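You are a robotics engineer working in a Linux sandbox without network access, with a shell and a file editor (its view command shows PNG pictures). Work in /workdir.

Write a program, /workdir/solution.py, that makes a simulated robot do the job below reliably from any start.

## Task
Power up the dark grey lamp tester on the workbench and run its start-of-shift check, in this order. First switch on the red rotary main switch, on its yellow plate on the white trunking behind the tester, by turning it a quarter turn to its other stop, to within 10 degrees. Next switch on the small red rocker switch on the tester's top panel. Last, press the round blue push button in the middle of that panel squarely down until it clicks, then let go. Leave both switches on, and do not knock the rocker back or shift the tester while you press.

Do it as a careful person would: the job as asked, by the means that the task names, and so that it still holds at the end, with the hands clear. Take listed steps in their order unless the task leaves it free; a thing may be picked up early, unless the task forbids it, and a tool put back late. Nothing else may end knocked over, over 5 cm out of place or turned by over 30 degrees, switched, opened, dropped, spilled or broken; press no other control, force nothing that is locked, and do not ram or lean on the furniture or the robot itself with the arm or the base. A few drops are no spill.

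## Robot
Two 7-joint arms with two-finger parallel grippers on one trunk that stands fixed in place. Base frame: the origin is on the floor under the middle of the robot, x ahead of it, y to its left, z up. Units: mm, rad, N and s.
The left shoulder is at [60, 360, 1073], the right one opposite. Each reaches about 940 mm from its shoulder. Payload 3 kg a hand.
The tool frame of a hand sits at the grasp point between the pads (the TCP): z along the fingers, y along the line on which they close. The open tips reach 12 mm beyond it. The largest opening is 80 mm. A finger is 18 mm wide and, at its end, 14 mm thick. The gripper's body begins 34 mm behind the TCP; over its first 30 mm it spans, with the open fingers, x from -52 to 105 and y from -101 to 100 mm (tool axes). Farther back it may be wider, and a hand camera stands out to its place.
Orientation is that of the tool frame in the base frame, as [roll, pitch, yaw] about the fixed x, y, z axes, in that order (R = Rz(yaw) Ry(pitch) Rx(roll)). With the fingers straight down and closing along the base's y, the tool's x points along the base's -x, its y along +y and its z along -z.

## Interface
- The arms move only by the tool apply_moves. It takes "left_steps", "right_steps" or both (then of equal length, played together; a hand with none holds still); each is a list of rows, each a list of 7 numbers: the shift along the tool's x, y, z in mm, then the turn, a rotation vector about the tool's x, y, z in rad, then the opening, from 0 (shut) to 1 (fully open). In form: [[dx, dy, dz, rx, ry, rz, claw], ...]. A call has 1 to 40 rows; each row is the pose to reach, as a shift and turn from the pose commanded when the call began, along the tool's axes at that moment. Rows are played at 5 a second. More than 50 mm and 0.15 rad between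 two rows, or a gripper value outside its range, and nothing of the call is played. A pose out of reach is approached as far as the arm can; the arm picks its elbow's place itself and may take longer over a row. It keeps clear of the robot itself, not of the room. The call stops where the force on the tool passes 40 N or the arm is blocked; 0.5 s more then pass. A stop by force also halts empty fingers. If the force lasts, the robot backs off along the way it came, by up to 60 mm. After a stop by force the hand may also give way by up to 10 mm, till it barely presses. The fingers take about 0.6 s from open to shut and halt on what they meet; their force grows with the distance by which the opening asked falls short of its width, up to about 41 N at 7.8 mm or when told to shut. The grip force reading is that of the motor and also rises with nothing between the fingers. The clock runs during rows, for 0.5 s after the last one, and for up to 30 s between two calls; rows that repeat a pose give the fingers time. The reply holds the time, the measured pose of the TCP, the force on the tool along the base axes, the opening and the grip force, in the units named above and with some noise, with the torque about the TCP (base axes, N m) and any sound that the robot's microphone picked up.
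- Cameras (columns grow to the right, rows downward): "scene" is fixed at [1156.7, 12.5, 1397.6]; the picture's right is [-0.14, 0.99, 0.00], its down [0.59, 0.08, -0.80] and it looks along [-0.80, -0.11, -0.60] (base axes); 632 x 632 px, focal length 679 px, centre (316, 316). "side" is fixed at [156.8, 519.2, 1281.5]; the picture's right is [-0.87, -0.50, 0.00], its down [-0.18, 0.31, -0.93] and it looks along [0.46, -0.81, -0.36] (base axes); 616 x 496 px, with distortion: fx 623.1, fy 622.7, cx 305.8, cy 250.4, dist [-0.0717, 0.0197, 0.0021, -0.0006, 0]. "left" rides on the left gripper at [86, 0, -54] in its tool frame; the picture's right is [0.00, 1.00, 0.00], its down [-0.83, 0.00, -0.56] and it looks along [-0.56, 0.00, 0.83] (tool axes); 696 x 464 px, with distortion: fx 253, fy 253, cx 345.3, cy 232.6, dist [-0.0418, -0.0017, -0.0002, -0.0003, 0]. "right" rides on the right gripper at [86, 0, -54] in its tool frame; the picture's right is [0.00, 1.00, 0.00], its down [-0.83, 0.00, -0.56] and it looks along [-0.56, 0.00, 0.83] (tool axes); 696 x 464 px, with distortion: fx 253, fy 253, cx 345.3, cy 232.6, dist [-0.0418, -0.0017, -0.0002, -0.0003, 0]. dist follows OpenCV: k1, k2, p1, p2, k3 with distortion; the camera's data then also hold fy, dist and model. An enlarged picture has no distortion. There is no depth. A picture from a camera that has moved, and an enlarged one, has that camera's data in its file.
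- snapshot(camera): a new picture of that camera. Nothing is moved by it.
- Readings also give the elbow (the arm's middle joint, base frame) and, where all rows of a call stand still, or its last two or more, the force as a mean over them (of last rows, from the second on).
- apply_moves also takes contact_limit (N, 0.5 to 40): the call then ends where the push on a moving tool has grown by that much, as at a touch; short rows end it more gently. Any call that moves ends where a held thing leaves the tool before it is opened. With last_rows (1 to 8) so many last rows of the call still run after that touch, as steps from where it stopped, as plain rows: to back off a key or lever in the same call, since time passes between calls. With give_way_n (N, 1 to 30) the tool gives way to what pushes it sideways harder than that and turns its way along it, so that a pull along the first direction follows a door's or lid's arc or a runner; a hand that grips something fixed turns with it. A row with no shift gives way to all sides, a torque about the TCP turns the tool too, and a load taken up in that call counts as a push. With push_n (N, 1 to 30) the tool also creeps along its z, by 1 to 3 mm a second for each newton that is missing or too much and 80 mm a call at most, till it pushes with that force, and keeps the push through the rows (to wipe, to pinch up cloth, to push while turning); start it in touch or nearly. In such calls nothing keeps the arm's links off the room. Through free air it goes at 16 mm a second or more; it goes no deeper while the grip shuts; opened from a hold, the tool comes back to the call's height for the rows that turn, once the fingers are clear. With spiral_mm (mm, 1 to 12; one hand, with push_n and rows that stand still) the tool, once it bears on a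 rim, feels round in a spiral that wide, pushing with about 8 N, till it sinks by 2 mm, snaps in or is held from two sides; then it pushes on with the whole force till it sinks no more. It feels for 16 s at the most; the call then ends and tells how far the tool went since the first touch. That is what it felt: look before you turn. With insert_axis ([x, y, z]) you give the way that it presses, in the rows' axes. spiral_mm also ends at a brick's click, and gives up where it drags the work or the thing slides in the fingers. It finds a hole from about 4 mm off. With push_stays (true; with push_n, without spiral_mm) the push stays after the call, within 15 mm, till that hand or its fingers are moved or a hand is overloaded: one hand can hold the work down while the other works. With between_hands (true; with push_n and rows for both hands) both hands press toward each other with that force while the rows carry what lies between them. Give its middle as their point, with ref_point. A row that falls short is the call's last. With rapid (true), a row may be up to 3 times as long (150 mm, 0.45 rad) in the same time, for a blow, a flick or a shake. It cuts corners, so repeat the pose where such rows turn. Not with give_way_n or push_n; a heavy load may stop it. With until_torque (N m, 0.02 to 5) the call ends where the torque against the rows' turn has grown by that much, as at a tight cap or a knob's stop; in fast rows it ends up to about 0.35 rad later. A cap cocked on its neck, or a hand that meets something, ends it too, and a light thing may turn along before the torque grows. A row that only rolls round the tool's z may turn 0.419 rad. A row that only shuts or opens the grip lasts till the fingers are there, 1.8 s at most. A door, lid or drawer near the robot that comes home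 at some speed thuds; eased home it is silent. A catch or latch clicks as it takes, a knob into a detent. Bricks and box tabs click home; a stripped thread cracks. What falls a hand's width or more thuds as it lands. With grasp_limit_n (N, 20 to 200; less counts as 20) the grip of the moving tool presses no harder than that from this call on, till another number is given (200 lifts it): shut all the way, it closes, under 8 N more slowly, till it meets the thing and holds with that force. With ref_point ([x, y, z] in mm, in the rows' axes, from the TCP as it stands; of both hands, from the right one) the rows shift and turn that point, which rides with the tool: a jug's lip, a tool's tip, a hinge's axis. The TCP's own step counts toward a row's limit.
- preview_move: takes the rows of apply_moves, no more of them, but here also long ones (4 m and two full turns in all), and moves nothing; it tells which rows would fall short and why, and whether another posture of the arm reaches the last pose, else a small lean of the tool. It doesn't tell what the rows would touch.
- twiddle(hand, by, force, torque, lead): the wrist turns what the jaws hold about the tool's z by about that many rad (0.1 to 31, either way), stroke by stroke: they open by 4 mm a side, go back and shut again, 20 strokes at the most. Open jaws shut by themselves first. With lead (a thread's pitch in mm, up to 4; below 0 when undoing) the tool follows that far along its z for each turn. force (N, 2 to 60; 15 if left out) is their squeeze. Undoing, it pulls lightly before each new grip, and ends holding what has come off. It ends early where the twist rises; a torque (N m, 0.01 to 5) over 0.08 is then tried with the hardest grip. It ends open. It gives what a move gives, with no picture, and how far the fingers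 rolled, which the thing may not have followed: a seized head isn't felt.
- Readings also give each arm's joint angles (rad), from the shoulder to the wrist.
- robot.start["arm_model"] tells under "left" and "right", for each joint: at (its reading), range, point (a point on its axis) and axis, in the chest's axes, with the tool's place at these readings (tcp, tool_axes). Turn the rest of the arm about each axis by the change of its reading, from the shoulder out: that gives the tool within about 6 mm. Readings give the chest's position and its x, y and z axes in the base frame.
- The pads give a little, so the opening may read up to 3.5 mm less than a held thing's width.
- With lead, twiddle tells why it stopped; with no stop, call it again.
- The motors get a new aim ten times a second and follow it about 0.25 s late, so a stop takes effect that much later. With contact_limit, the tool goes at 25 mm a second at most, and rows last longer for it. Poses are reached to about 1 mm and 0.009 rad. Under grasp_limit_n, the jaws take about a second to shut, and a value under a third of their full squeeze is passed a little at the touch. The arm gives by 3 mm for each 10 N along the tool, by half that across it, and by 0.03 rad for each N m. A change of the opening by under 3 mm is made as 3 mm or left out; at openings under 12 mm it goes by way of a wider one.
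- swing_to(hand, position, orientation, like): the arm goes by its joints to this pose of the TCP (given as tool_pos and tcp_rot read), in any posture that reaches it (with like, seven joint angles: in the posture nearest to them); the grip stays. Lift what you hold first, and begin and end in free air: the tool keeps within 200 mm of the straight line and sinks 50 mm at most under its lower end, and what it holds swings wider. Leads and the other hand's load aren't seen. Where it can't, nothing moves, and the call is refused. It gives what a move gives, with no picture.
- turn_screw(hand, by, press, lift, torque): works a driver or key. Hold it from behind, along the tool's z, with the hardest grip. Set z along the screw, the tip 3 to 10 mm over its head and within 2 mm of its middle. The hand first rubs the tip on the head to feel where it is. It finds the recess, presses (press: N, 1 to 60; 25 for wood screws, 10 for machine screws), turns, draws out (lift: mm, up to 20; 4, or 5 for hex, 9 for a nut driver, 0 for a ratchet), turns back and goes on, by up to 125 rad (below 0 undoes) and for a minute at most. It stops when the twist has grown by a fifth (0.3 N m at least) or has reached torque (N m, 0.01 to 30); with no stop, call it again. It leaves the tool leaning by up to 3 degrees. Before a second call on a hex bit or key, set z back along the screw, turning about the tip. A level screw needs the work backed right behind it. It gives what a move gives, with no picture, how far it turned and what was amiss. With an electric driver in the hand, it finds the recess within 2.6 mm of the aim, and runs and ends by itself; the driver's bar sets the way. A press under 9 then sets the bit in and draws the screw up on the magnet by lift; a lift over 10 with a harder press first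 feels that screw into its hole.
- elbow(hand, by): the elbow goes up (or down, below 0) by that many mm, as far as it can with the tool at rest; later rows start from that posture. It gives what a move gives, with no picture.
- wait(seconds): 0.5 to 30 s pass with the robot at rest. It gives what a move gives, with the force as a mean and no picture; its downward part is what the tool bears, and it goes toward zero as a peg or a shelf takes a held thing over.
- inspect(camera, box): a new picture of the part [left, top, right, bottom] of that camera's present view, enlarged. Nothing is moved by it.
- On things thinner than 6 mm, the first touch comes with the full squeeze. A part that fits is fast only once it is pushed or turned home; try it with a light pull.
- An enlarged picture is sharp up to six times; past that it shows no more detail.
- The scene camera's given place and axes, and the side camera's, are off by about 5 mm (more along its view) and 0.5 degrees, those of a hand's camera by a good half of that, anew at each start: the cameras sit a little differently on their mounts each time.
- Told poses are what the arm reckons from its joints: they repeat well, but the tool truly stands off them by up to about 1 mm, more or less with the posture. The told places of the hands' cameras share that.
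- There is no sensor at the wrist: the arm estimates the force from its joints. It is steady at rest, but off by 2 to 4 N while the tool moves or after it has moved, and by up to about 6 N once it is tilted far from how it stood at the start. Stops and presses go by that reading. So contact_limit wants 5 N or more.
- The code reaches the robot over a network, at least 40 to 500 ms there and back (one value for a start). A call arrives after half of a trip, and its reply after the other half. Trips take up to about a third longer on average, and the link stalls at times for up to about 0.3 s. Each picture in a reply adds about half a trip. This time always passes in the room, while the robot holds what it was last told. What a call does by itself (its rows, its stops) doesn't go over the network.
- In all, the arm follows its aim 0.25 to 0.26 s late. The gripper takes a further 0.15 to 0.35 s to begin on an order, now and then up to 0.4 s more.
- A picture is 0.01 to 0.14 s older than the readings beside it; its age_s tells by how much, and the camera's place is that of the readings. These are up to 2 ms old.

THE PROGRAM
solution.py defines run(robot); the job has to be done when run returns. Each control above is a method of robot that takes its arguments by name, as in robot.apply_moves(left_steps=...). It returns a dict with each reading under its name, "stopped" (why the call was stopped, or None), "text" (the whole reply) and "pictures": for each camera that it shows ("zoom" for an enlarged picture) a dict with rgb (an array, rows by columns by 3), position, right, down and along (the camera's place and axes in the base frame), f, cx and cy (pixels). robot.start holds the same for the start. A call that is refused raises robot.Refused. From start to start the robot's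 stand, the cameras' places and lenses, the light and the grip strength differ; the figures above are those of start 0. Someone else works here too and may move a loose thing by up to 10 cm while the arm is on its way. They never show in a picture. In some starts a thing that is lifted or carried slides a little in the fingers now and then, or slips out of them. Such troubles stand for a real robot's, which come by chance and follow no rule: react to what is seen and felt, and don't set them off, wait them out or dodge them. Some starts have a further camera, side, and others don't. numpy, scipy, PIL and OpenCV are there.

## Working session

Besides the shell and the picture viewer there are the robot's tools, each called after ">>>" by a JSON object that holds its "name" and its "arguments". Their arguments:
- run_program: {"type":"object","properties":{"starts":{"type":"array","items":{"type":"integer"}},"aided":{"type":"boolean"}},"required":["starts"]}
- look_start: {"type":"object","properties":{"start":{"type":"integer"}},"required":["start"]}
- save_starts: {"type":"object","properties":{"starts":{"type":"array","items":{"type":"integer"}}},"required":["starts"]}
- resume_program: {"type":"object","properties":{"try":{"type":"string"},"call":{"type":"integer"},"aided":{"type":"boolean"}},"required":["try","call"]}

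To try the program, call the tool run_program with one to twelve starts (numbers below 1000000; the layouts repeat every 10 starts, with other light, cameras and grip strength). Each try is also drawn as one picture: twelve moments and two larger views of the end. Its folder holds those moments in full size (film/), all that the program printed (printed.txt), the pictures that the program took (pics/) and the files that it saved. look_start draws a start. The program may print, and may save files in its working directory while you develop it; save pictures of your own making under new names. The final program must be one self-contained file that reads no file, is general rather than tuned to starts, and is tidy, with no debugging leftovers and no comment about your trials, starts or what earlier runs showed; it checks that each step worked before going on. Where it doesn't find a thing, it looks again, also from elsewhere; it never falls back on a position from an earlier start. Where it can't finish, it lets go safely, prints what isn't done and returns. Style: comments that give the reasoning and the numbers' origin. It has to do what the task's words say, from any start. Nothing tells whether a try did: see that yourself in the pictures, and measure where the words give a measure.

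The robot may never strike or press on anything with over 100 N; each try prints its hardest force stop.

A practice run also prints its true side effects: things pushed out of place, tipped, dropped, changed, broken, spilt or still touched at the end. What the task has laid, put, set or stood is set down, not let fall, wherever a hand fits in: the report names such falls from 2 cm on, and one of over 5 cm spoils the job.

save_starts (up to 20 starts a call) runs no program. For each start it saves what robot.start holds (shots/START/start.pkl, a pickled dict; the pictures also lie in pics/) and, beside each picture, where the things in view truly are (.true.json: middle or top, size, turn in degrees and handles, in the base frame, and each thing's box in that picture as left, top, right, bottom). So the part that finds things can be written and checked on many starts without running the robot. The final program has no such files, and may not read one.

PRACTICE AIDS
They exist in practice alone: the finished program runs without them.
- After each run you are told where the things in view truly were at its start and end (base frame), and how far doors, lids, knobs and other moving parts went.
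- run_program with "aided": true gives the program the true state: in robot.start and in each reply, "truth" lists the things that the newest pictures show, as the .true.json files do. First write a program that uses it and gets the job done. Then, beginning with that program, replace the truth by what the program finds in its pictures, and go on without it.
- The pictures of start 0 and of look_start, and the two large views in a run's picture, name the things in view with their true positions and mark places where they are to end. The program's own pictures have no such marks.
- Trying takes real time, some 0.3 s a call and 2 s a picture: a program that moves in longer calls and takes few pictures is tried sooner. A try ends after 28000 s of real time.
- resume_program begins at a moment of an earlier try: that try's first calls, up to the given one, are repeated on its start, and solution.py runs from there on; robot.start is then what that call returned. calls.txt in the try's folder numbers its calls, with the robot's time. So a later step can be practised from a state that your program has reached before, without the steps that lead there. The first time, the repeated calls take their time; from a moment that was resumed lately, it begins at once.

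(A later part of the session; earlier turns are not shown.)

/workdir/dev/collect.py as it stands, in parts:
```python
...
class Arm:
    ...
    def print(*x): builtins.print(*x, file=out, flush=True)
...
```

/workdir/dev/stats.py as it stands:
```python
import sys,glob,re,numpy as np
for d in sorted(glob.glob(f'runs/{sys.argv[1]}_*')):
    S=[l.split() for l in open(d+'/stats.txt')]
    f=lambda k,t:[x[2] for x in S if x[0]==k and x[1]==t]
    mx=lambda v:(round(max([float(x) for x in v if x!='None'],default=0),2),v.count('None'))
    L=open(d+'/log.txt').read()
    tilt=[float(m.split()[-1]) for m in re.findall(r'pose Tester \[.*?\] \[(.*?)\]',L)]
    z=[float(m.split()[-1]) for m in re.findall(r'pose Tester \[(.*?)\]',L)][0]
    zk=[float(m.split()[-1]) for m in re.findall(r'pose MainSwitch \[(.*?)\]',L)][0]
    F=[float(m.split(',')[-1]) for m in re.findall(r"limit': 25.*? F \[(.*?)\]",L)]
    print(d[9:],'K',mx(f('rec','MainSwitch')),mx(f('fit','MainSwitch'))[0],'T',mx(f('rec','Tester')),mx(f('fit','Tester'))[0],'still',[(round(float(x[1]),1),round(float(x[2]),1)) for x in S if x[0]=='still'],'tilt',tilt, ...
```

>>> {"name": "run_program", "arguments": {"starts": [40,79,69,63,46,92,73,94]}}

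```text
start 40: the program ran to its end; ended at 82 s after 51 calls; force stops 0; side effects: none; picture: runs/017_start40/film.png
truly, at the start (base frame, mm): red main switch middle [741.0, 25.0, 781.0], turned to 0.0 degrees (shut 0.0, open 90.0); tester switch middle [563.0, -150.0, 814.0], turned to -12.0 degrees (shut -12.0, open 12.0); blue test button middle [567.0, -105.0, 816.0], slid to -0.0 (shut 0.0, open 4.0); electric screwdriver middle [633.0, 520.0, 944.0], turned -95.0 degrees; driver start lever middle [647.0, 508.0, 927.0], turned to -0.0 degrees (shut 0.0, open 4.0); round foam pad middle [493.0, 621.0, 762.0], turned -90.0 degrees; round foam pad middle [497.0, 604.0, 762.0], turned -90.0 degrees; round foam pad middle [490.0, 637.0, 762.0], turned -90.0 degrees; round foam pad middle [500.0, 588.0, 762.0], turned -90.0 degrees; round foam pad middle [486.0, 654.0, 762.0], turned -90.0 degrees; round foam pad middle [504.0, 571.0, 762.0], turned -90.0 degrees; round foam pad middle [510.0, 624.0, 762.0], turned -90.0 degrees; round foam pad middle [513.0, 608.0, 762.0], turned -90.0 degrees; round foam pad middle [506.0, 641.0, 762.0], turned -90.0 degrees; round foam pad middle [517.0, 591.0, 762.0], turned -90.0 degrees; round foam pad middle [503.0, 658.0, 762.0], turned -90.0 degrees
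truly, at the end (base frame, mm): red main switch middle [741.0, 25.0, 781.0], turned to 90.0 degrees (shut 0.0, open 90.0); tester switch middle [563.0, -150.0, 814.0], turned to 12.0 degrees (shut -12.0, open 12.0); blue test button middle [567.0, -105.0, 816.0], slid to -0.0 (shut 0.0, open 4.0); black screw middle [550.0, 152.0, 766.0], turned 109.0 degrees; black screw middle [550.0, 180.0, 766.0], turned 0.0 degrees; yellow parts tray middle [585.0, 65.0, 774.0], turned -90.0 degrees; black screw middle [580.0, 152.0, 766.0], turned -33.0 degrees; blue parts tray middle [585.0, 165.0, 774.0], turned -90.0 degrees; black screw middle [580.0, 180.0, 766.0], turned -142.0 degrees; black screw middle [610.0, 152.0, 766.0], turned -176.0 degrees; black screw middle [610.0, 180.0, 766.0], turned 75.0 degrees; lamp tester middle [575.0, -100.0, 789.0], turned -90.0 degrees; tester cord middle [669.0, -79.0, 772.0]
truly, parts that move: red main switch turns from 0 (shut) to 90 (open) degrees: 0 at the start, 0 to 90 on the way, 90 at the end; tester switch turns from -12 (shut) to 12 (open) degrees: -12 at the start, -12 to 12 on the way, 12 at the end; blue test button slides from 0 (shut) to 4 (open) mm: -0 at the start, -0 to 4 on the way, -0 at the end; driver start lever turns from 0 (shut) to 4 (open) degrees: -0 at the start, -0 to -0 on the way, -0 at the end; feeder speed knob turns from 0 (shut) to 180 (open) degrees: 0 at the start, 0 to 0 on the way, 0 at the end
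Main switch on: turned by 90 degrees.
Rocker on, test button clicked and let go; the tester stands 0.0 mm from where it stood before that.

start 79: the program ran to its end; ended at 93 s after 51 calls; force stops 0; side effects: none; picture: runs/017_start79/film.png
truly, at the start (base frame, mm): red main switch middle [741.0, 25.0, 781.0], turned to 0.0 degrees (shut 0.0, open 90.0); tester switch middle [563.0, -150.0, 814.0], turned to -12.0 degrees (shut -12.0, open 12.0); blue test button middle [567.0, -105.0, 816.0], slid to -0.0 (shut 0.0, open 4.0); direction switch middle [639.0, 536.0, 971.0], slid to 0.0 (shut 0.0, open 7.0); electric screwdriver middle [633.0, 520.0, 944.0], turned -95.0 degrees; driver start lever middle [647.0, 508.0, 927.0], turned to -0.0 degrees (shut 0.0, open 4.0); round foam pad middle [493.0, 621.0, 762.0], turned -90.0 degrees; round foam pad middle [497.0, 604.0, 762.0], turned -90.0 degrees; round foam pad middle [490.0, 637.0, 762.0], turned -90.0 degrees; round foam pad middle [500.0, 588.0, 762.0], turned -90.0 degrees; round foam pad middle [486.0, 654.0, 762.0], turned -90.0 degrees; round foam pad middle [504.0, 571.0, 762.0], turned -90.0 degrees; round foam pad middle [510.0, 624.0, 762.0], turned -90.0 degrees; round foam pad middle [513.0, 608.0, 762.0], turned -90.0 degrees; round foam pad middle [506.0, 641.0, 762.0], turned -90.0 degrees; round foam pad middle [517.0, 591.0, 762.0], turned -90.0 degrees
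truly, at the end (base frame, mm): red main switch middle [741.0, 25.0, 781.0], turned to 90.0 degrees (shut 0.0, open 90.0); tester switch middle [563.0, -150.0, 814.0], turned to 12.0 degrees (shut -12.0, open 12.0); blue test button middle [567.0, -105.0, 816.0], slid to -0.0 (shut 0.0, open 4.0); yellow parts tray middle [585.0, 65.0, 774.0], turned -90.0 degrees; blue parts tray middle [585.0, 165.0, 774.0], turned -90.0 degrees; lamp tester middle [575.0, -100.0, 789.0], turned -90.0 degrees; tester cord middle [669.0, -79.0, 772.0]
truly, parts that move: red main switch turns from 0 (shut) to 90 (open) degrees: 0 at the start, 0 to 90 on the way, 90 at the end; tester switch turns from -12 (shut) to 12 (open) degrees: -12 at the start, -12 to 12 on the way, 12 at the end; blue test button slides from 0 (shut) to 4 (open) mm: -0 at the start, -0 to 4 on the way, -0 at the end; direction switch slides from 0 (shut) to 7 (open) mm: 0 at the start, 0 to 0 on the way, 0 at the end; driver start lever turns from 0 (shut) to 4 (open) degrees: -0 at the start, -0 to -0 on the way, -0 at the end; feeder switch turns from -12 (shut) to 12 (open) degrees: -12 at the start, -12 to -12 on the way, -12 at the end; feeder speed knob turns from 0 (shut) to 180 (open) degrees: 0 at the start, 0 to 0 on the way, 0 at the end
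Main switch on: turned by 90 degrees.
Rocker on, test button clicked and let go; the tester stands 0.3 mm from where it stood before that.

start 69: the program ran to its end; ended at 96 s after 51 calls; force stops 0; side effects: none; picture: runs/017_start69/film.png
truly, at the start (base frame, mm): red main switch middle [741.0, 25.0, 781.0], turned to 0.0 degrees (shut 0.0, open 90.0); tester switch middle [563.0, -150.0, 814.0], turned to -12.0 degrees (shut -12.0, open 12.0); blue test button middle [567.0, -105.0, 816.0], slid to -0.0 (shut 0.0, open 4.0); black screw middle [610.0, 152.0, 766.0], turned -176.0 degrees; blue parts tray middle [585.0, 165.0, 774.0], turned -90.0 degrees; black screw middle [580.0, 152.0, 766.0], turned -33.0 degrees; black screw middle [550.0, 152.0, 766.0], turned 109.0 degrees; driver start lever middle [647.0, 507.0, 927.0], turned to -0.0 degrees (shut 0.0, open 4.0); water bottle middle [955.0, 316.0, 1200.0], turned -128.0 degrees; yellow parts tray middle [585.0, 65.0, 774.0], turned -90.0 degrees; electric screwdriver middle [633.0, 520.0, 944.0], turned -95.0 degrees; tester plug middle [742.0, -160.0, 785.0], turned -90.0 degrees; screwdriver cord middle [823.0, 383.0, 801.0]; feeder switch middle [871.0, 328.0, 800.0], turned to -12.0 degrees (shut -12.0, open 12.0); lamp tester middle [575.0, -100.0, 789.0], turned -90.0 degrees; torque ring middle [632.0, 518.0, 834.0], turned to 90.0 degrees (shut 0.0, open 180.0)
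truly, at the end (base frame, mm): red main switch middle [741.0, 25.0, 781.0], turned to 90.0 degrees (shut 0.0, open 90.0); tester switch middle [563.0, -150.0, 814.0], turned to 12.0 degrees (shut -12.0, open 12.0); blue test button middle [567.0, -105.0, 816.0], slid to -0.0 (shut 0.0, open 4.0); black screw middle [550.0, 152.0, 766.0], turned 109.0 degrees; yellow parts tray middle [585.0, 65.0, 774.0], turned -90.0 degrees; black screw middle [580.0, 152.0, 766.0], turned -33.0 degrees; blue parts tray middle [585.0, 165.0, 774.0], turned -90.0 degrees; black screw middle [610.0, 152.0, 766.0], turned -176.0 degrees; lamp tester middle [575.0, -100.0, 789.0], turned -90.0 degrees; tester cord middle [669.0, -79.0, 772.0]
truly, parts that move: red main switch turns from 0 (shut) to 90 (open) degrees: 0 at the start, 0 to 90 on the way, 90 at the end; tester switch turns from -12 (shut) to 12 (open) degrees: -12 at the start, -12 to 12 on the way, 12 at the end; blue test button slides from 0 (shut) to 4 (open) mm: -0 at the start, -0 to 4 on the way, -0 at the end; driver start lever turns from 0 (shut) to 4 (open) degrees: -0 at the start, -0 to -0 on the way, -0 at the end; feeder switch turns from -12 (shut) to 12 (open) degrees: -12 at the start, -12 to -12 on the way, -12 at the end; torque ring turns from 0 (shut) to 180 (open) degrees: 90 at the start, 90 to 90 on the way, 90 at the end; feeder speed knob turns from 0 (shut) to 180 (open) degrees: 0 at the start, 0 to 0 on the way, 0 at the end
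Main switch on: turned by 90 degrees.
Rocker on, test button clicked and let go; the tester stands 0.1 mm from where it stood before that.

start 63: the program ran to its end; ended at 104 s after 51 calls; force stops 0; side effects: none; picture: runs/017_start63/film.png
truly, at the start (base frame, mm): red main switch middle [741.0, 25.0, 781.0], turned to 0.0 degrees (shut 0.0, open 90.0); tester switch middle [563.0, -150.0, 814.0], turned to -12.0 degrees (shut -12.0, open 12.0); blue test button middle [567.0, -105.0, 816.0], slid to -0.0 (shut 0.0, open 4.0)
truly, at the end (base frame, mm): red main switch middle [741.0, 25.0, 781.0], turned to 90.0 degrees (shut 0.0, open 90.0); tester switch middle [563.0, -150.0, 814.0], turned to 12.0 degrees (shut -12.0, open 12.0); blue test button middle [567.0, -105.0, 816.0], slid to -0.0 (shut 0.0, open 4.0); yellow parts tray middle [585.0, 65.0, 774.0], turned -90.0 degrees; blue parts tray middle [585.0, 165.0, 774.0], turned -90.0 degrees; lamp tester middle [575.0, -100.0, 789.0], turned -90.0 degrees
truly, parts that move: red main switch turns from 0 (shut) to 90 (open) degrees: 0 at the start, 0 to 90 on the way, 90 at the end; tester switch turns from -12 (shut) to 12 (open) degrees: -12 at the start, -12 to 12 on the way, 12 at the end; blue test button slides from 0 (shut) to 4 (open) mm: -0 at the start, -0 to 4 on the way, -0 at the end; feeder switch turns from -12 (shut) to 12 (open) degrees: -12 at the start, -12 to -12 on the way, -12 at the end; feeder speed knob turns from 0 (shut) to 180 (open) degrees: 0 at the start, 0 to 0 on the way, 0 at the end; tool drawer slides from 0 (shut) to 270 (open) mm: 0 at the start, 0 to 0 on the way, 0 at the end
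Main switch on: turned by 90 degrees.
Rocker on, test button clicked and let go; the tester stands 0.3 mm from where it stood before that.

start 46: the program ran to its end; ended at 82 s after 51 calls; force stops 0; side effects: none; picture: runs/017_start46/film.png
truly, at the start (base frame, mm): red main switch middle [741.0, 25.0, 781.0], turned to 0.0 degrees (shut 0.0, open 90.0); tester switch middle [563.0, -150.0, 814.0], turned to -12.0 degrees (shut -12.0, open 12.0); blue test button middle [567.0, -105.0, 816.0], slid to -0.0 (shut 0.0, open 4.0); water bottle middle [955.0, 316.0, 1200.0], turned -128.0 degrees; blue parts tray middle [585.0, 165.0, 774.0], turned -90.0 degrees; driver start lever middle [647.0, 507.0, 927.0], turned to -0.0 degrees (shut 0.0, open 4.0); lamp tester middle [575.0, -100.0, 789.0], turned -90.0 degrees; yellow parts tray middle [585.0, 65.0, 774.0], turned -90.0 degrees; electric screwdriver middle [633.0, 520.0, 944.0], turned -95.0 degrees; tester plug middle [742.0, -160.0, 785.0], turned -90.0 degrees; tester cord middle [669.0, -79.0, 772.0]
truly, at the end (base frame, mm): red main switch middle [741.0, 25.0, 781.0], turned to 89.9 degrees (shut 0.0, open 90.0); tester switch middle [563.0, -150.0, 814.0], turned to 12.0 degrees (shut -12.0, open 12.0); blue test button middle [567.0, -105.0, 816.0], slid to -0.0 (shut 0.0, open 4.0); yellow parts tray middle [585.0, 65.0, 774.0], turned -90.0 degrees; blue parts tray middle [585.0, 165.0, 774.0], turned -90.0 degrees; lamp tester middle [575.0, -100.0, 789.0], turned -90.0 degrees
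truly, parts that move: red main switch turns from 0 (shut) to 90 (open) degrees: 0 at the start, 0 to 90 on the way, 89.9 at the end; tester switch turns from -12 (shut) to 12 (open) degrees: -12 at the start, -12 to 12 on the way, 12 at the end; blue test button slides from 0 (shut) to 4 (open) mm: -0 at the start, -0 to 4 on the way, -0 at the end; driver start lever turns from 0 (shut) to 4 (open) degrees: -0 at the start, -0 to -0 on the way, -0 at the end; feeder speed knob turns from 0 (shut) to 180 (open) degrees: 0 at the start, 0 to 0 on the way, 0 at the end
Main switch on: turned by 90 degrees.
Rocker on, test button clicked and let go; the tester stands 0.2 mm from where it stood before that.

start 92: the program ran to its end; ended at 82 s after 51 calls; force stops 0; side effects: none; picture: runs/017_start92/film.png
truly, at the start (base frame, mm): red main switch middle [741.0, 75.0, 781.0], turned to 0.0 degrees (shut 0.0, open 90.0); tester switch middle [563.0, -100.0, 814.0], turned to -12.0 degrees (shut -12.0, open 12.0); blue test button middle [567.0, -55.0, 816.0], slid to -0.0 (shut 0.0, open 4.0); lamp tester middle [575.0, -50.0, 789.0], turned -90.0 degrees; black screw middle [550.0, 202.0, 766.0], turned 109.0 degrees; black screw middle [550.0, 230.0, 766.0], turned 0.0 degrees; black screw middle [580.0, 202.0, 766.0], turned -33.0 degrees; blue parts tray middle [585.0, 215.0, 774.0], turned -90.0 degrees; black screw middle [580.0, 230.0, 766.0], turned -142.0 degrees; yellow parts tray middle [585.0, 115.0, 774.0], turned -90.0 degrees; black screw middle [610.0, 202.0, 766.0], turned -176.0 degrees; black screw middle [610.0, 230.0, 766.0], turned 75.0 degrees; tester plug middle [742.0, -110.0, 785.0], turned -90.0 degrees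; tester cord middle [669.0, -29.0, 772.0]
truly, at the end (base frame, mm): red main switch middle [741.0, 75.0, 781.0], turned to 90.0 degrees (shut 0.0, open 90.0); tester switch middle [563.0, -100.0, 814.0], turned to 12.0 degrees (shut -12.0, open 12.0); blue test button middle [567.0, -55.0, 816.0], slid to -0.0 (shut 0.0, open 4.0); yellow parts tray middle [585.0, 115.0, 774.0], turned -90.0 degrees; black screw middle [550.0, 202.0, 766.0], turned 109.0 degrees; lamp tester middle [575.0, -50.0, 789.0], turned -90.0 degrees; black screw middle [550.0, 230.0, 766.0], turned 0.0 degrees; black screw middle [580.0, 202.0, 766.0], turned -33.0 degrees; blue parts tray middle [585.0, 215.0, 774.0], turned -90.0 degrees; black screw middle [580.0, 230.0, 766.0], turned -142.0 degrees; black screw middle [610.0, 202.0, 766.0], turned -176.0 degrees; black screw middle [610.0, 230.0, 766.0], turned 75.0 degrees
truly, parts that move: red main switch turns from 0 (shut) to 90 (open) degrees: 0 at the start, 0 to 90 on the way, 90 at the end; tester switch turns from -12 (shut) to 12 (open) degrees: -12 at the start, -12 to 12 on the way, 12 at the end; blue test button slides from 0 (shut) to 4 (open) mm: -0 at the start, -0 to 4 on the way, -0 at the end; feeder switch turns from -12 (shut) to 12 (open) degrees: -12 at the start, -12 to -12 on the way, -12 at the end; feeder speed knob turns from 0 (shut) to 180 (open) degrees: 0 at the start, 0 to 0 on the way, 0 at the end
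Main switch on: turned by 90 degrees.
Rocker on, test button clicked and let go; the tester stands 0.4 mm from where it stood before that.

start 73: the program ran to its end; ended at 83 s after 51 calls; force stops 0; side effects: none; picture: runs/017_start73/film.png
truly, at the start (base frame, mm): red main switch middle [741.0, 25.0, 781.0], turned to 0.0 degrees (shut 0.0, open 90.0); tester switch middle [563.0, -150.0, 814.0], turned to -12.0 degrees (shut -12.0, open 12.0); blue test button middle [567.0, -105.0, 816.0], slid to -0.0 (shut 0.0, open 4.0); water bottle middle [955.0, 316.0, 1200.0], turned -128.0 degrees; driver start lever middle [647.0, 507.0, 927.0], turned to -0.0 degrees (shut 0.0, open 4.0); blue parts tray middle [585.0, 165.0, 774.0], turned -90.0 degrees; electric screwdriver middle [633.0, 520.0, 944.0], turned -95.0 degrees; black screw middle [580.0, 152.0, 766.0], turned -33.0 degrees; black screw middle [610.0, 152.0, 766.0], turned -176.0 degrees; black screw middle [550.0, 152.0, 766.0], turned 109.0 degrees; yellow parts tray middle [585.0, 65.0, 774.0], turned -90.0 degrees; lamp tester middle [575.0, -100.0, 789.0], turned -90.0 degrees
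truly, at the end (base frame, mm): red main switch middle [741.0, 25.0, 781.0], turned to 90.0 degrees (shut 0.0, open 90.0); tester switch middle [563.0, -150.0, 814.0], turned to 12.0 degrees (shut -12.0, open 12.0); blue test button middle [567.0, -105.0, 816.0], slid to -0.0 (shut 0.0, open 4.0); black screw middle [550.0, 152.0, 766.0], turned 109.0 degrees; yellow parts tray middle [585.0, 65.0, 774.0], turned -90.0 degrees; black screw middle [580.0, 152.0, 766.0], turned -33.0 degrees; blue parts tray middle [585.0, 165.0, 774.0], turned -90.0 degrees; black screw middle [610.0, 152.0, 766.0], turned -176.0 degrees; lamp tester middle [575.0, -100.0, 789.0], turned -90.0 degrees
truly, parts that move: red main switch turns from 0 (shut) to 90 (open) degrees: 0 at the start, 0 to 90 on the way, 90 at the end; tester switch turns from -12 (shut) to 12 (open) degrees: -12 at the start, -12 to 12 on the way, 12 at the end; blue test button slides from 0 (shut) to 4 (open) mm: -0 at the start, -0 to 4 on the way, -0 at the end; driver start lever turns from 0 (shut) to 4 (open) degrees: -0 at the start, -0 to -0 on the way, -0 at the end; feeder speed knob turns from 0 (shut) to 180 (open) degrees: 0 at the start, 0 to 0 on the way, 0 at the end
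Main switch on: turned by 90 degrees.
Rocker on, test button clicked and let go; the tester stands 0.1 mm from where it stood before that.

start 94: the program ran to its end; ended at 84 s after 50 calls; force stops 1, the hardest at 40 N; side effects: none; picture: runs/017_start94/film.png
truly, at the start (base frame, mm): red main switch middle [741.0, 125.0, 781.0], turned to 0.0 degrees (shut 0.0, open 90.0); tester switch middle [563.0, -50.0, 814.0], turned to -12.0 degrees (shut -12.0, open 12.0); blue test button middle [567.0, -5.0, 816.0], slid to -0.0 (shut 0.0, open 4.0); tester plug middle [742.0, -60.0, 785.0], turned -90.0 degrees; lamp tester middle [575.0, 0.0, 789.0], turned -90.0 degrees; yellow parts tray middle [585.0, 165.0, 774.0], turned -90.0 degrees; blue parts tray middle [585.0, 265.0, 774.0], turned -90.0 degrees; tester cord middle [669.0, 21.0, 772.0]; black screw middle [580.0, 280.0, 766.0], turned -142.0 degrees; black screw middle [550.0, 280.0, 766.0], turned 0.0 degrees; water bottle middle [955.0, 416.0, 1200.0], turned -128.0 degrees
truly, at the end (base frame, mm): red main switch middle [741.0, 125.0, 781.0], turned to 90.0 degrees (shut 0.0, open 90.0); tester switch middle [563.0, -50.0, 814.0], turned to 12.0 degrees (shut -12.0, open 12.0); blue test button middle [567.0, -5.0, 816.0], slid to -0.0 (shut 0.0, open 4.0); lamp tester middle [575.0, 0.0, 789.0], turned -90.0 degrees; yellow parts tray middle [585.0, 165.0, 774.0], turned -90.0 degrees
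truly, parts that move: red main switch turns from 0 (shut) to 90 (open) degrees: 0 at the start, 0 to 90 on the way, 90 at the end; tester switch turns from -12 (shut) to 12 (open) degrees: -12 at the start, -12 to 12 on the way, 12 at the end; blue test button slides from 0 (shut) to 4 (open) mm: -0 at the start, -0 to 4 on the way, -0 at the end; feeder switch turns from -12 (shut) to 12 (open) degrees: -12 at the start, -12 to -12 on the way, -12 at the end; feeder speed knob turns from 0 (shut) to 180 (open) degrees: 0 at the start, 0 to 0 on the way, 0 at the end
Main switch on: turned by 90 degrees.
Rocker on, test button clicked and let go; the tester stands 0.3 mm from where it stood before that.
```

```bash
cd /workdir; python3 dev/stats.py 014
```

```text
(no output)
```

```bash
cd /workdir; python3 dev/stats.py 017; grep -n -B2 -A2 -E "limit': 25" runs/017_start94/log.txt | cut -c1-420; grep -E "stopped" runs/017_start94/log.txt | grep -v "limit': 25" | cut -c1-330
```

```text
start40 K (0.33, 0) 0.35 T (0.25, 0) 0.34 still [(0.4, 0.4), (0.2, 0.3)] tilt [-8.3, 11.5, 11.9] z 774.5 821.9 F [11.0, 8.6]
start46 K (0.29, 0) 0.31 T (0.23, 0) 0.35 still [(0.5, 0.2), (0.4, 0.4)] tilt [-8.0, 11.5, 11.7] z 775.2 821.4 F [9.7, 8.6]
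start63 K (0.29, 0) 0.28 T (0.25, 0) 0.37 still [(0.5, 0.3), (0.4, 0.4)] tilt [-7.2, 11.2, 11.4] z 772.5 822.3 F [8.6, 9.9]
start69 K (0.31, 0) 0.31 T (0.27, 0) 0.33 still [(0.4, 0.3), (0.3, 0.3)] tilt [-7.5, 11.7, 11.9] z 771.8 821.8 F [12.3, 11.7]
start73 K (0.29, 0) 0.3 T (0.3, 0) 0.39 still [(0.4, 0.4), (0.2, 0.5)] tilt [-8.2, 11.3, 11.5] z 771.7 822.4 F [9.2, 10.9]
start79 K (0.3, 0) 0.31 T (0.28, 0) 0.34 still [(0.3, 0.3), (0.4, 0.4)] tilt [-9.1, 11.0, 10.8] z 770.8 821.9 F [12.6, 11.7]
start92 K (0.3, 0) 0.32 T (0.28, 0) 0.35 still [(0.4, 0.4), (0.3, 0.4)] tilt [-7.7, 11.7, 10.8] z 773.2 821.9 F [12.0, 8.1]
start94 K (0.31, 0) 0.34 T (0.32, 0) 0.35 still [(0.6, 0.2), (0.4, 0.4)] tilt [-8.6, 11.8, 12.0] z 772.2 821.6 F [-1.9, 8.8]
32-29 inspect {'camera': 'left', 'box': [150, 103, 540, 363]}
33-30 inspect {'camera': 'left', 'box': [150, 103, 540, 363]}
34:31 l 19 [0.22, 0.43, 21.39, -0.0, -0.0, -0.0, 0.0] {'contact_limit': 25} -> 58.2 [578.2, -48.4, 827.5] [-180.0, 0.4, -179.8] F [1.1, 1.0, -1.9] M [-0.32, 0.05, -0.13] op 0.0 click stopped in row 17 (left hand): the force on the tool passed its limit at 40 N (the readings are from after the stop); the commanded pose is now the measured one
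35-32 l 3 [1.5, -0.47, -52.62, -0.0, 0.01, -0.0, 0.0] {} -> 59.4 [575.6, -49.4, 879.8] [-180.0, 0.4, -179.8] F [0.9, 0.4, -3.5] M [-0.26, 0.21, -0.12] op 0.0 None None
36-33 l 8 [9.64, 23.03, -21.92, 0.0, 0.01, 0.79, 0.0] {} -> 61.6 [566.2, -26.5, 901.8] [-179.9, -0.3, 135.0] F [1.9, -0.9, -2.5] M [0.01, 0.23, -0.19] op 0.0 None None
--
43-39 inspect {'camera': 'left', 'box': [150, 103, 540, 363]}
44-40 inspect {'camera': 'left', 'box': [150, 103, 540, 363]}
45:41 l 19 [-0.13, -0.08, 21.04, 0.0, -0.0, -0.01, 0.0] {'contact_limit': 25} -> 71.8 [567.6, -3.3, 829.4] [180.0, 0.0, -179.5] F [-3.9, 4.2, 8.8] M [-0.22, -0.15, -0.02] op 0.0 click None
46-42 l 3 [0.12, -0.54, -54.16, 0.0, -0.0, 0.0, 0.0] {} -> 73.0 [567.2, -4.7, 878.5] [180.0, -0.1, -179.6] F [1.9, 1.5, -2.0] M [-0.35, 0.17, -0.13] op 0.0 None None
47-43 l 2 [-0.28, 0.82, -5.06, 0.0, -0.0, 0.0, 0.0] {} -> 74.0 [567.5, -3.6, 884.6] [-180.0, 0.0, -180.0] F [1.2, 1.8, -2.3] M [-0.22, 0.2, -0.24] op 0.0 None None
12 l 31 [-0.25, 0.21, 35.04, 0.0, -0.0, 0.0, 0.28] {'contact_limit': 7} -> 25.7 [742.2, 126.1, 790.7] [-180.0, 0.0, -179.7] F [0.6, 2.5, -2.6] M [-0.4, 0.21, -0.12] op 22.0 None stopped in row 26 (left hand): the force on the tool changed by as much as was asked; the commanded pose now lies on the row's line, as far along as the
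15 l 36 [0.0, 0.0, 0.0, 0.0, 0.0, 1.61, 0.0] {'until_torque': 0.6} -> 36.6 [741.2, 124.8, 792.6] [-180.0, 0.1, 90.0] F [-1.9, 2.6, -3.5] M [-0.4, -0.16, -0.12] op 8.0 click stopped in row 36 (left hand): the torque grew by the amount asked; the commanded pose is now the measured one
```

```bash
cd /workdir; sed -n 27,33p runs/017_start94/calls.txt; cat > solution.py <<'EOF'
import numpy as np
def run(robot):
    robot.apply_moves(left_steps=[[0,0,9,0,0,0,0]]*3)
    for k in range(26):
        r = robot.apply_moves(left_steps=[[0,0,0.5,0,0,0,0]]*3)
        t = r['truth']; t = t['things'] if isinstance(t, dict) else t
        print(k, r['left_tool_pos'], r['left_force'], r.get('heard'), (r['stopped'] or '')[:70], [x['now'] for x in t if x['name']=='tester switch'])
EOF
```

```text
27 52.4 s apply_moves
28 53.6 s apply_moves
29 53.8 s inspect
30 54.0 s inspect
31 58.2 s apply_moves
32 59.4 s apply_moves
33 61.6 s apply_moves
```

>>> {"name": "resume_program", "arguments": {"try": "017_start94", "call": 28, "aided": true}}

```text
start 94: the program ran to its end; ended at 87 s after 27 calls; force stops 0; side effects: tester switch is still touched; picture: runs/018_start94/film.png
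truly, at the start (base frame, mm): red main switch middle [741.0, 125.0, 781.0], turned to 0.0 degrees (shut 0.0, open 90.0); tester switch middle [563.0, -50.0, 814.0], turned to -12.0 degrees (shut -12.0, open 12.0); blue test button middle [567.0, -5.0, 816.0], slid to -0.0 (shut 0.0, open 4.0); tester plug middle [742.0, -60.0, 785.0], turned -90.0 degrees; lamp tester middle [575.0, 0.0, 789.0], turned -90.0 degrees; yellow parts tray middle [585.0, 165.0, 774.0], turned -90.0 degrees; blue parts tray middle [585.0, 265.0, 774.0], turned -90.0 degrees; tester cord middle [669.0, 21.0, 772.0]; black screw middle [580.0, 280.0, 766.0], turned -142.0 degrees; black screw middle [550.0, 280.0, 766.0], turned 0.0 degrees; water bottle middle [955.0, 416.0, 1200.0], turned -128.0 degrees
truly, at the end (base frame, mm): red main switch middle [741.0, 125.0, 781.0], turned to 90.0 degrees (shut 0.0, open 90.0); tester switch middle [563.0, -50.0, 814.0], turned to 12.0 degrees (shut -12.0, open 12.0); blue test button middle [567.0, -5.0, 816.0], slid to -0.0 (shut 0.0, open 4.0); lamp tester middle [575.0, 0.0, 789.0], turned -90.0 degrees; tester cord middle [669.0, 21.0, 772.0]; tester plug middle [742.0, -60.0, 785.0], turned -90.0 degrees; yellow parts tray middle [585.0, 165.0, 774.0], turned -90.0 degrees; blue parts tray middle [585.0, 265.0, 774.0], turned -90.0 degrees
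truly, parts that move: red main switch turns from 0 (shut) to 90 (open) degrees: 0 at the start, 0 to 90 on the way, 90 at the end; tester switch turns from -12 (shut) to 12 (open) degrees: -12 at the start, -12 to 12 on the way, 12 at the end; blue test button slides from 0 (shut) to 4 (open) mm: -0 at the start, -0 to -0 on the way, -0 at the end; feeder switch turns from -12 (shut) to 12 (open) degrees: -12 at the start, -12 to -12 on the way, -12 at the end; feeder speed knob turns from 0 (shut) to 180 (open) degrees: 0 at the start, 0 to 0 on the way, 0 at the end
0 [576.3, -49.3, 832.8] [-0.2, 2.0, -1.9] None  [-12.0]
1 [576.4, -49.2, 832.8] [-0.2, 2.2, -2.0] None  [-12.0]
2 [576.6, -49.0, 831.8] [-0.2, 2.0, -1.8] None  [-12.0]
3 [576.5, -49.0, 831.8] [-0.2, 2.1, -1.7] None  [-12.0]
4 [576.4, -49.2, 830.7] [0.7, 0.4, -1.5] None  [-12.0]
5 [576.4, -49.2, 830.7] [0.6, 0.3, -1.6] None  [-12.0]
6 [576.5, -49.2, 830.1] [-0.2, 0.7, -1.8] None  [-11.5]
7 [576.6, -49.2, 830.1] [-0.1, 0.7, -1.9] None  [-11.6]
8 [576.6, -49.2, 830.1] [-0.4, 1.2, 0.7] None  [-11.6]
9 [576.6, -49.2, 830.1] [-0.3, 1.2, 0.6] None  [-11.6]
10 [576.6, -49.2, 830.0] [-1.0, 1.7, 2.5] None  [-11.1]
11 [576.6, -49.2, 830.0] [-1.0, 1.6, 2.4] None  [-11.1]
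12 [576.7, -49.2, 829.9] [-1.6, 2.3, 4.4] None  [-10.4]
13 [576.7, -49.2, 829.9] [-1.6, 2.4, 4.4] None  [-10.4]
14 [577.3, -49.1, 827.6] [0.6, 1.5, 2.1] click  [12.0]
15 [577.3, -49.1, 827.6] [0.9, 1.6, 1.9] None  [12.0]
16 [577.3, -49.1, 827.6] [0.7, 1.6, 2.0] None  [12.0]
17 [577.3, -49.1, 827.6] [0.5, 2.8, 4.6] None  [12.0]
18 [577.3, -49.1, 827.6] [0.8, 2.5, 4.5] None  [12.0]
19 [577.3, -49.1, 827.5] [-0.2, 3.2, 6.7] None  [12.0]
20 [577.3, -49.1, 827.5] [-0.1, 3.4, 6.7] None  [12.0]
21 [577.3, -49.1, 827.5] [-0.6, 3.9, 8.4] None  [12.0]
22 [577.3, -49.1, 827.5] [-0.6, 3.8, 8.7] None  [12.0]
23 [577.3, -49.1, 827.5] [-1.5, 4.7, 10.5] None  [12.0]
24 [577.3, -49.1, 827.5] [-1.4, 4.5, 10.9] None  [12.0]
25 [577.3, -49.1, 827.5] [-2.0, 5.0, 12.6] None  [12.0]
```

```bash
cd /workdir; cat > solution.py <<'EOF'
import numpy as np
def run(robot):
    def go(d, step, **kw):
        n = int(np.linalg.norm(d) / step) + 1
        return robot.apply_moves(left_steps=[[*(np.array(d) * min(k / n, 1)), 0, 0, 0, 0] for k in range(1, n + 2)], **kw)
    # at yaw 0 the tool's x is the base's -x: +25 puts the fingers over the "O" end
    P = np.array(robot.start['left_tool_pos'])
    r = robot.start
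    def to(p):
        nonlocal r
        for _ in range(2):
            r = go((p - np.array(r['left_tool_pos'])) * [-1, 1, -1], 20)
    out = {}
    for rep in range(8):
        for step in (1.2, 0.6):
            to(P)
            r = go([0, 0, 21.4], step, contact_limit=25)
            out.setdefault(step, []).append((r.get('heard'), (r['stopped'] or '')[32:75], r['left_force'][2]))
            to(np.array(r['left_tool_pos']) + [0, 0, 15]); to(P - [25, 0, 0])
            r = go([0, 0, 20], 0.6, contact_limit=12)
            to(np.array(r['left_tool_pos']) + [0, 0, 15])
    for k, v in out.items(): print(k, v)
EOF
```

```text
(no output)
```

>>> {"name": "resume_program", "arguments": {"try": "017_start94", "call": 28}}

```text
start 94: the program ran to its end; ended at 400 s after 160 calls; force stops 0; side effects: none; picture: runs/019_start94/film.png
truly, at the start (base frame, mm): red main switch middle [741.0, 125.0, 781.0], turned to 0.0 degrees (shut 0.0, open 90.0); tester switch middle [563.0, -50.0, 814.0], turned to -12.0 degrees (shut -12.0, open 12.0); blue test button middle [567.0, -5.0, 816.0], slid to -0.0 (shut 0.0, open 4.0); tester plug middle [742.0, -60.0, 785.0], turned -90.0 degrees; lamp tester middle [575.0, 0.0, 789.0], turned -90.0 degrees; yellow parts tray middle [585.0, 165.0, 774.0], turned -90.0 degrees; blue parts tray middle [585.0, 265.0, 774.0], turned -90.0 degrees; tester cord middle [669.0, 21.0, 772.0]; black screw middle [580.0, 280.0, 766.0], turned -142.0 degrees; black screw middle [550.0, 280.0, 766.0], turned 0.0 degrees; water bottle middle [955.0, 416.0, 1200.0], turned -128.0 degrees
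truly, at the end (base frame, mm): red main switch middle [741.0, 125.0, 781.0], turned to 90.0 degrees (shut 0.0, open 90.0); tester switch middle [563.0, -50.0, 814.0], turned to 11.5 degrees (shut -12.0, open 12.0); blue test button middle [567.0, -5.0, 816.0], slid to -0.0 (shut 0.0, open 4.0); lamp tester middle [575.0, 0.0, 789.0], turned -90.0 degrees; tester cord middle [669.0, 21.0, 772.0]; tester plug middle [742.0, -60.0, 785.0], turned -90.0 degrees; yellow parts tray middle [585.0, 165.0, 774.0], turned -90.0 degrees; blue parts tray middle [585.0, 265.0, 774.0], turned -90.0 degrees; black screw middle [550.0, 280.0, 766.0], turned 0.0 degrees; black screw middle [580.0, 280.0, 766.0], turned -142.0 degrees; black screw middle [610.0, 280.0, 766.0], turned 75.0 degrees
truly, parts that move: red main switch turns from 0 (shut) to 90 (open) degrees: 0 at the start, 0 to 90 on the way, 90 at the end; tester switch turns from -12 (shut) to 12 (open) degrees: -12 at the start, -12 to 12 on the way, 11.5 at the end; blue test button slides from 0 (shut) to 4 (open) mm: -0 at the start, -0 to -0 on the way, -0 at the end
1.2 [('click', '', 10.5), (None, '', 10.0), (None, '', 9.5), (None, '', 10.1), (None, '', 9.7), ('click', '', 9.2), (None, '', 10.8), ('click', '', 11.5)]
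0.6 [(None, '', 12.0), (None, '', 10.0), ('click', '', 12.2), (None, '', 10.0), (None, '', 10.9), (None, '', 10.1), (None, '', 10.5), (None, '', 9.6)]
```

```bash
cd /workdir; sed -i 's/r = go(\[0, 0, 20\], 0.6, contact_limit=12)/r = go([0, 0, 23], 0.7, contact_limit=25); out.setdefault("reset", []).append((r.get("heard"), (r["stopped"] or "")[32:75]))/; s/range(8)/range(10)/' solution.py
```

```text
(no output)
```

>>> {"name": "resume_program", "arguments": {"try": "017_start94", "call": 28}}

```text
start 94: the program ran to its end; ended at 501 s after 200 calls; force stops 0; side effects: none; picture: runs/020_start94/film.png
truly, at the start (base frame, mm): red main switch middle [741.0, 125.0, 781.0], turned to 0.0 degrees (shut 0.0, open 90.0); tester switch middle [563.0, -50.0, 814.0], turned to -12.0 degrees (shut -12.0, open 12.0); blue test button middle [567.0, -5.0, 816.0], slid to -0.0 (shut 0.0, open 4.0); tester plug middle [742.0, -60.0, 785.0], turned -90.0 degrees; lamp tester middle [575.0, 0.0, 789.0], turned -90.0 degrees; yellow parts tray middle [585.0, 165.0, 774.0], turned -90.0 degrees; blue parts tray middle [585.0, 265.0, 774.0], turned -90.0 degrees; tester cord middle [669.0, 21.0, 772.0]; black screw middle [580.0, 280.0, 766.0], turned -142.0 degrees; black screw middle [550.0, 280.0, 766.0], turned 0.0 degrees; water bottle middle [955.0, 416.0, 1200.0], turned -128.0 degrees
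truly, at the end (base frame, mm): red main switch middle [741.0, 125.0, 781.0], turned to 90.0 degrees (shut 0.0, open 90.0); tester switch middle [563.0, -50.0, 814.0], turned to -12.0 degrees (shut -12.0, open 12.0); blue test button middle [567.0, -5.0, 816.0], slid to -0.0 (shut 0.0, open 4.0); lamp tester middle [575.0, 0.0, 789.0], turned -90.0 degrees; tester cord middle [669.0, 21.0, 772.0]; tester plug middle [742.0, -60.0, 785.0], turned -90.0 degrees; yellow parts tray middle [585.0, 165.0, 774.0], turned -90.0 degrees; blue parts tray middle [585.0, 265.0, 774.0], turned -90.0 degrees; black screw middle [550.0, 280.0, 766.0], turned 0.0 degrees; black screw middle [580.0, 280.0, 766.0], turned -142.0 degrees; black screw middle [610.0, 280.0, 766.0], turned 75.0 degrees
truly, parts that move: red main switch turns from 0 (shut) to 90 (open) degrees: 0 at the start, 0 to 90 on the way, 90 at the end; tester switch turns from -12 (shut) to 12 (open) degrees: -12 at the start, -12 to 12 on the way, -12 at the end; blue test button slides from 0 (shut) to 4 (open) mm: -0 at the start, -0 to -0 on the way, -0 at the end
1.2 [('click', '', 10.5), ('click', '', 10.5), ('click', '', 12.2), ('click', '', 10.5), ('click', '', 11.4), ('click', '', 10.1), ('click', '', 10.4), ('click', '', 10.1), ('click', '', 9.1), ('click', '', 10.3)]
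reset [('click', ''), ('click', ''), ('click', ''), ('click', ''), ('click', ''), ('click', ''), ('click', ''), ('click', ''), ('click', ''), ('click', ''), ('click', 'he force on the tool changed by as much as '), ('click', ''), ('click', ''), ('click', ''), ('click', ''), ('click', ''), ('click', ''), ('click', ''), ('click', ''), ('click', '')]
0.6 [('click', '', 12.2), ('click', '', 12.2), ('click', '', 10.6), ('click', '', 12.9), ('click', '', 12.8), ('click', '', 12.0), ('click', '', 10.0), ('click', '', 10.6), ('click', '', 10.0), ('click', '', 10.6)]
```

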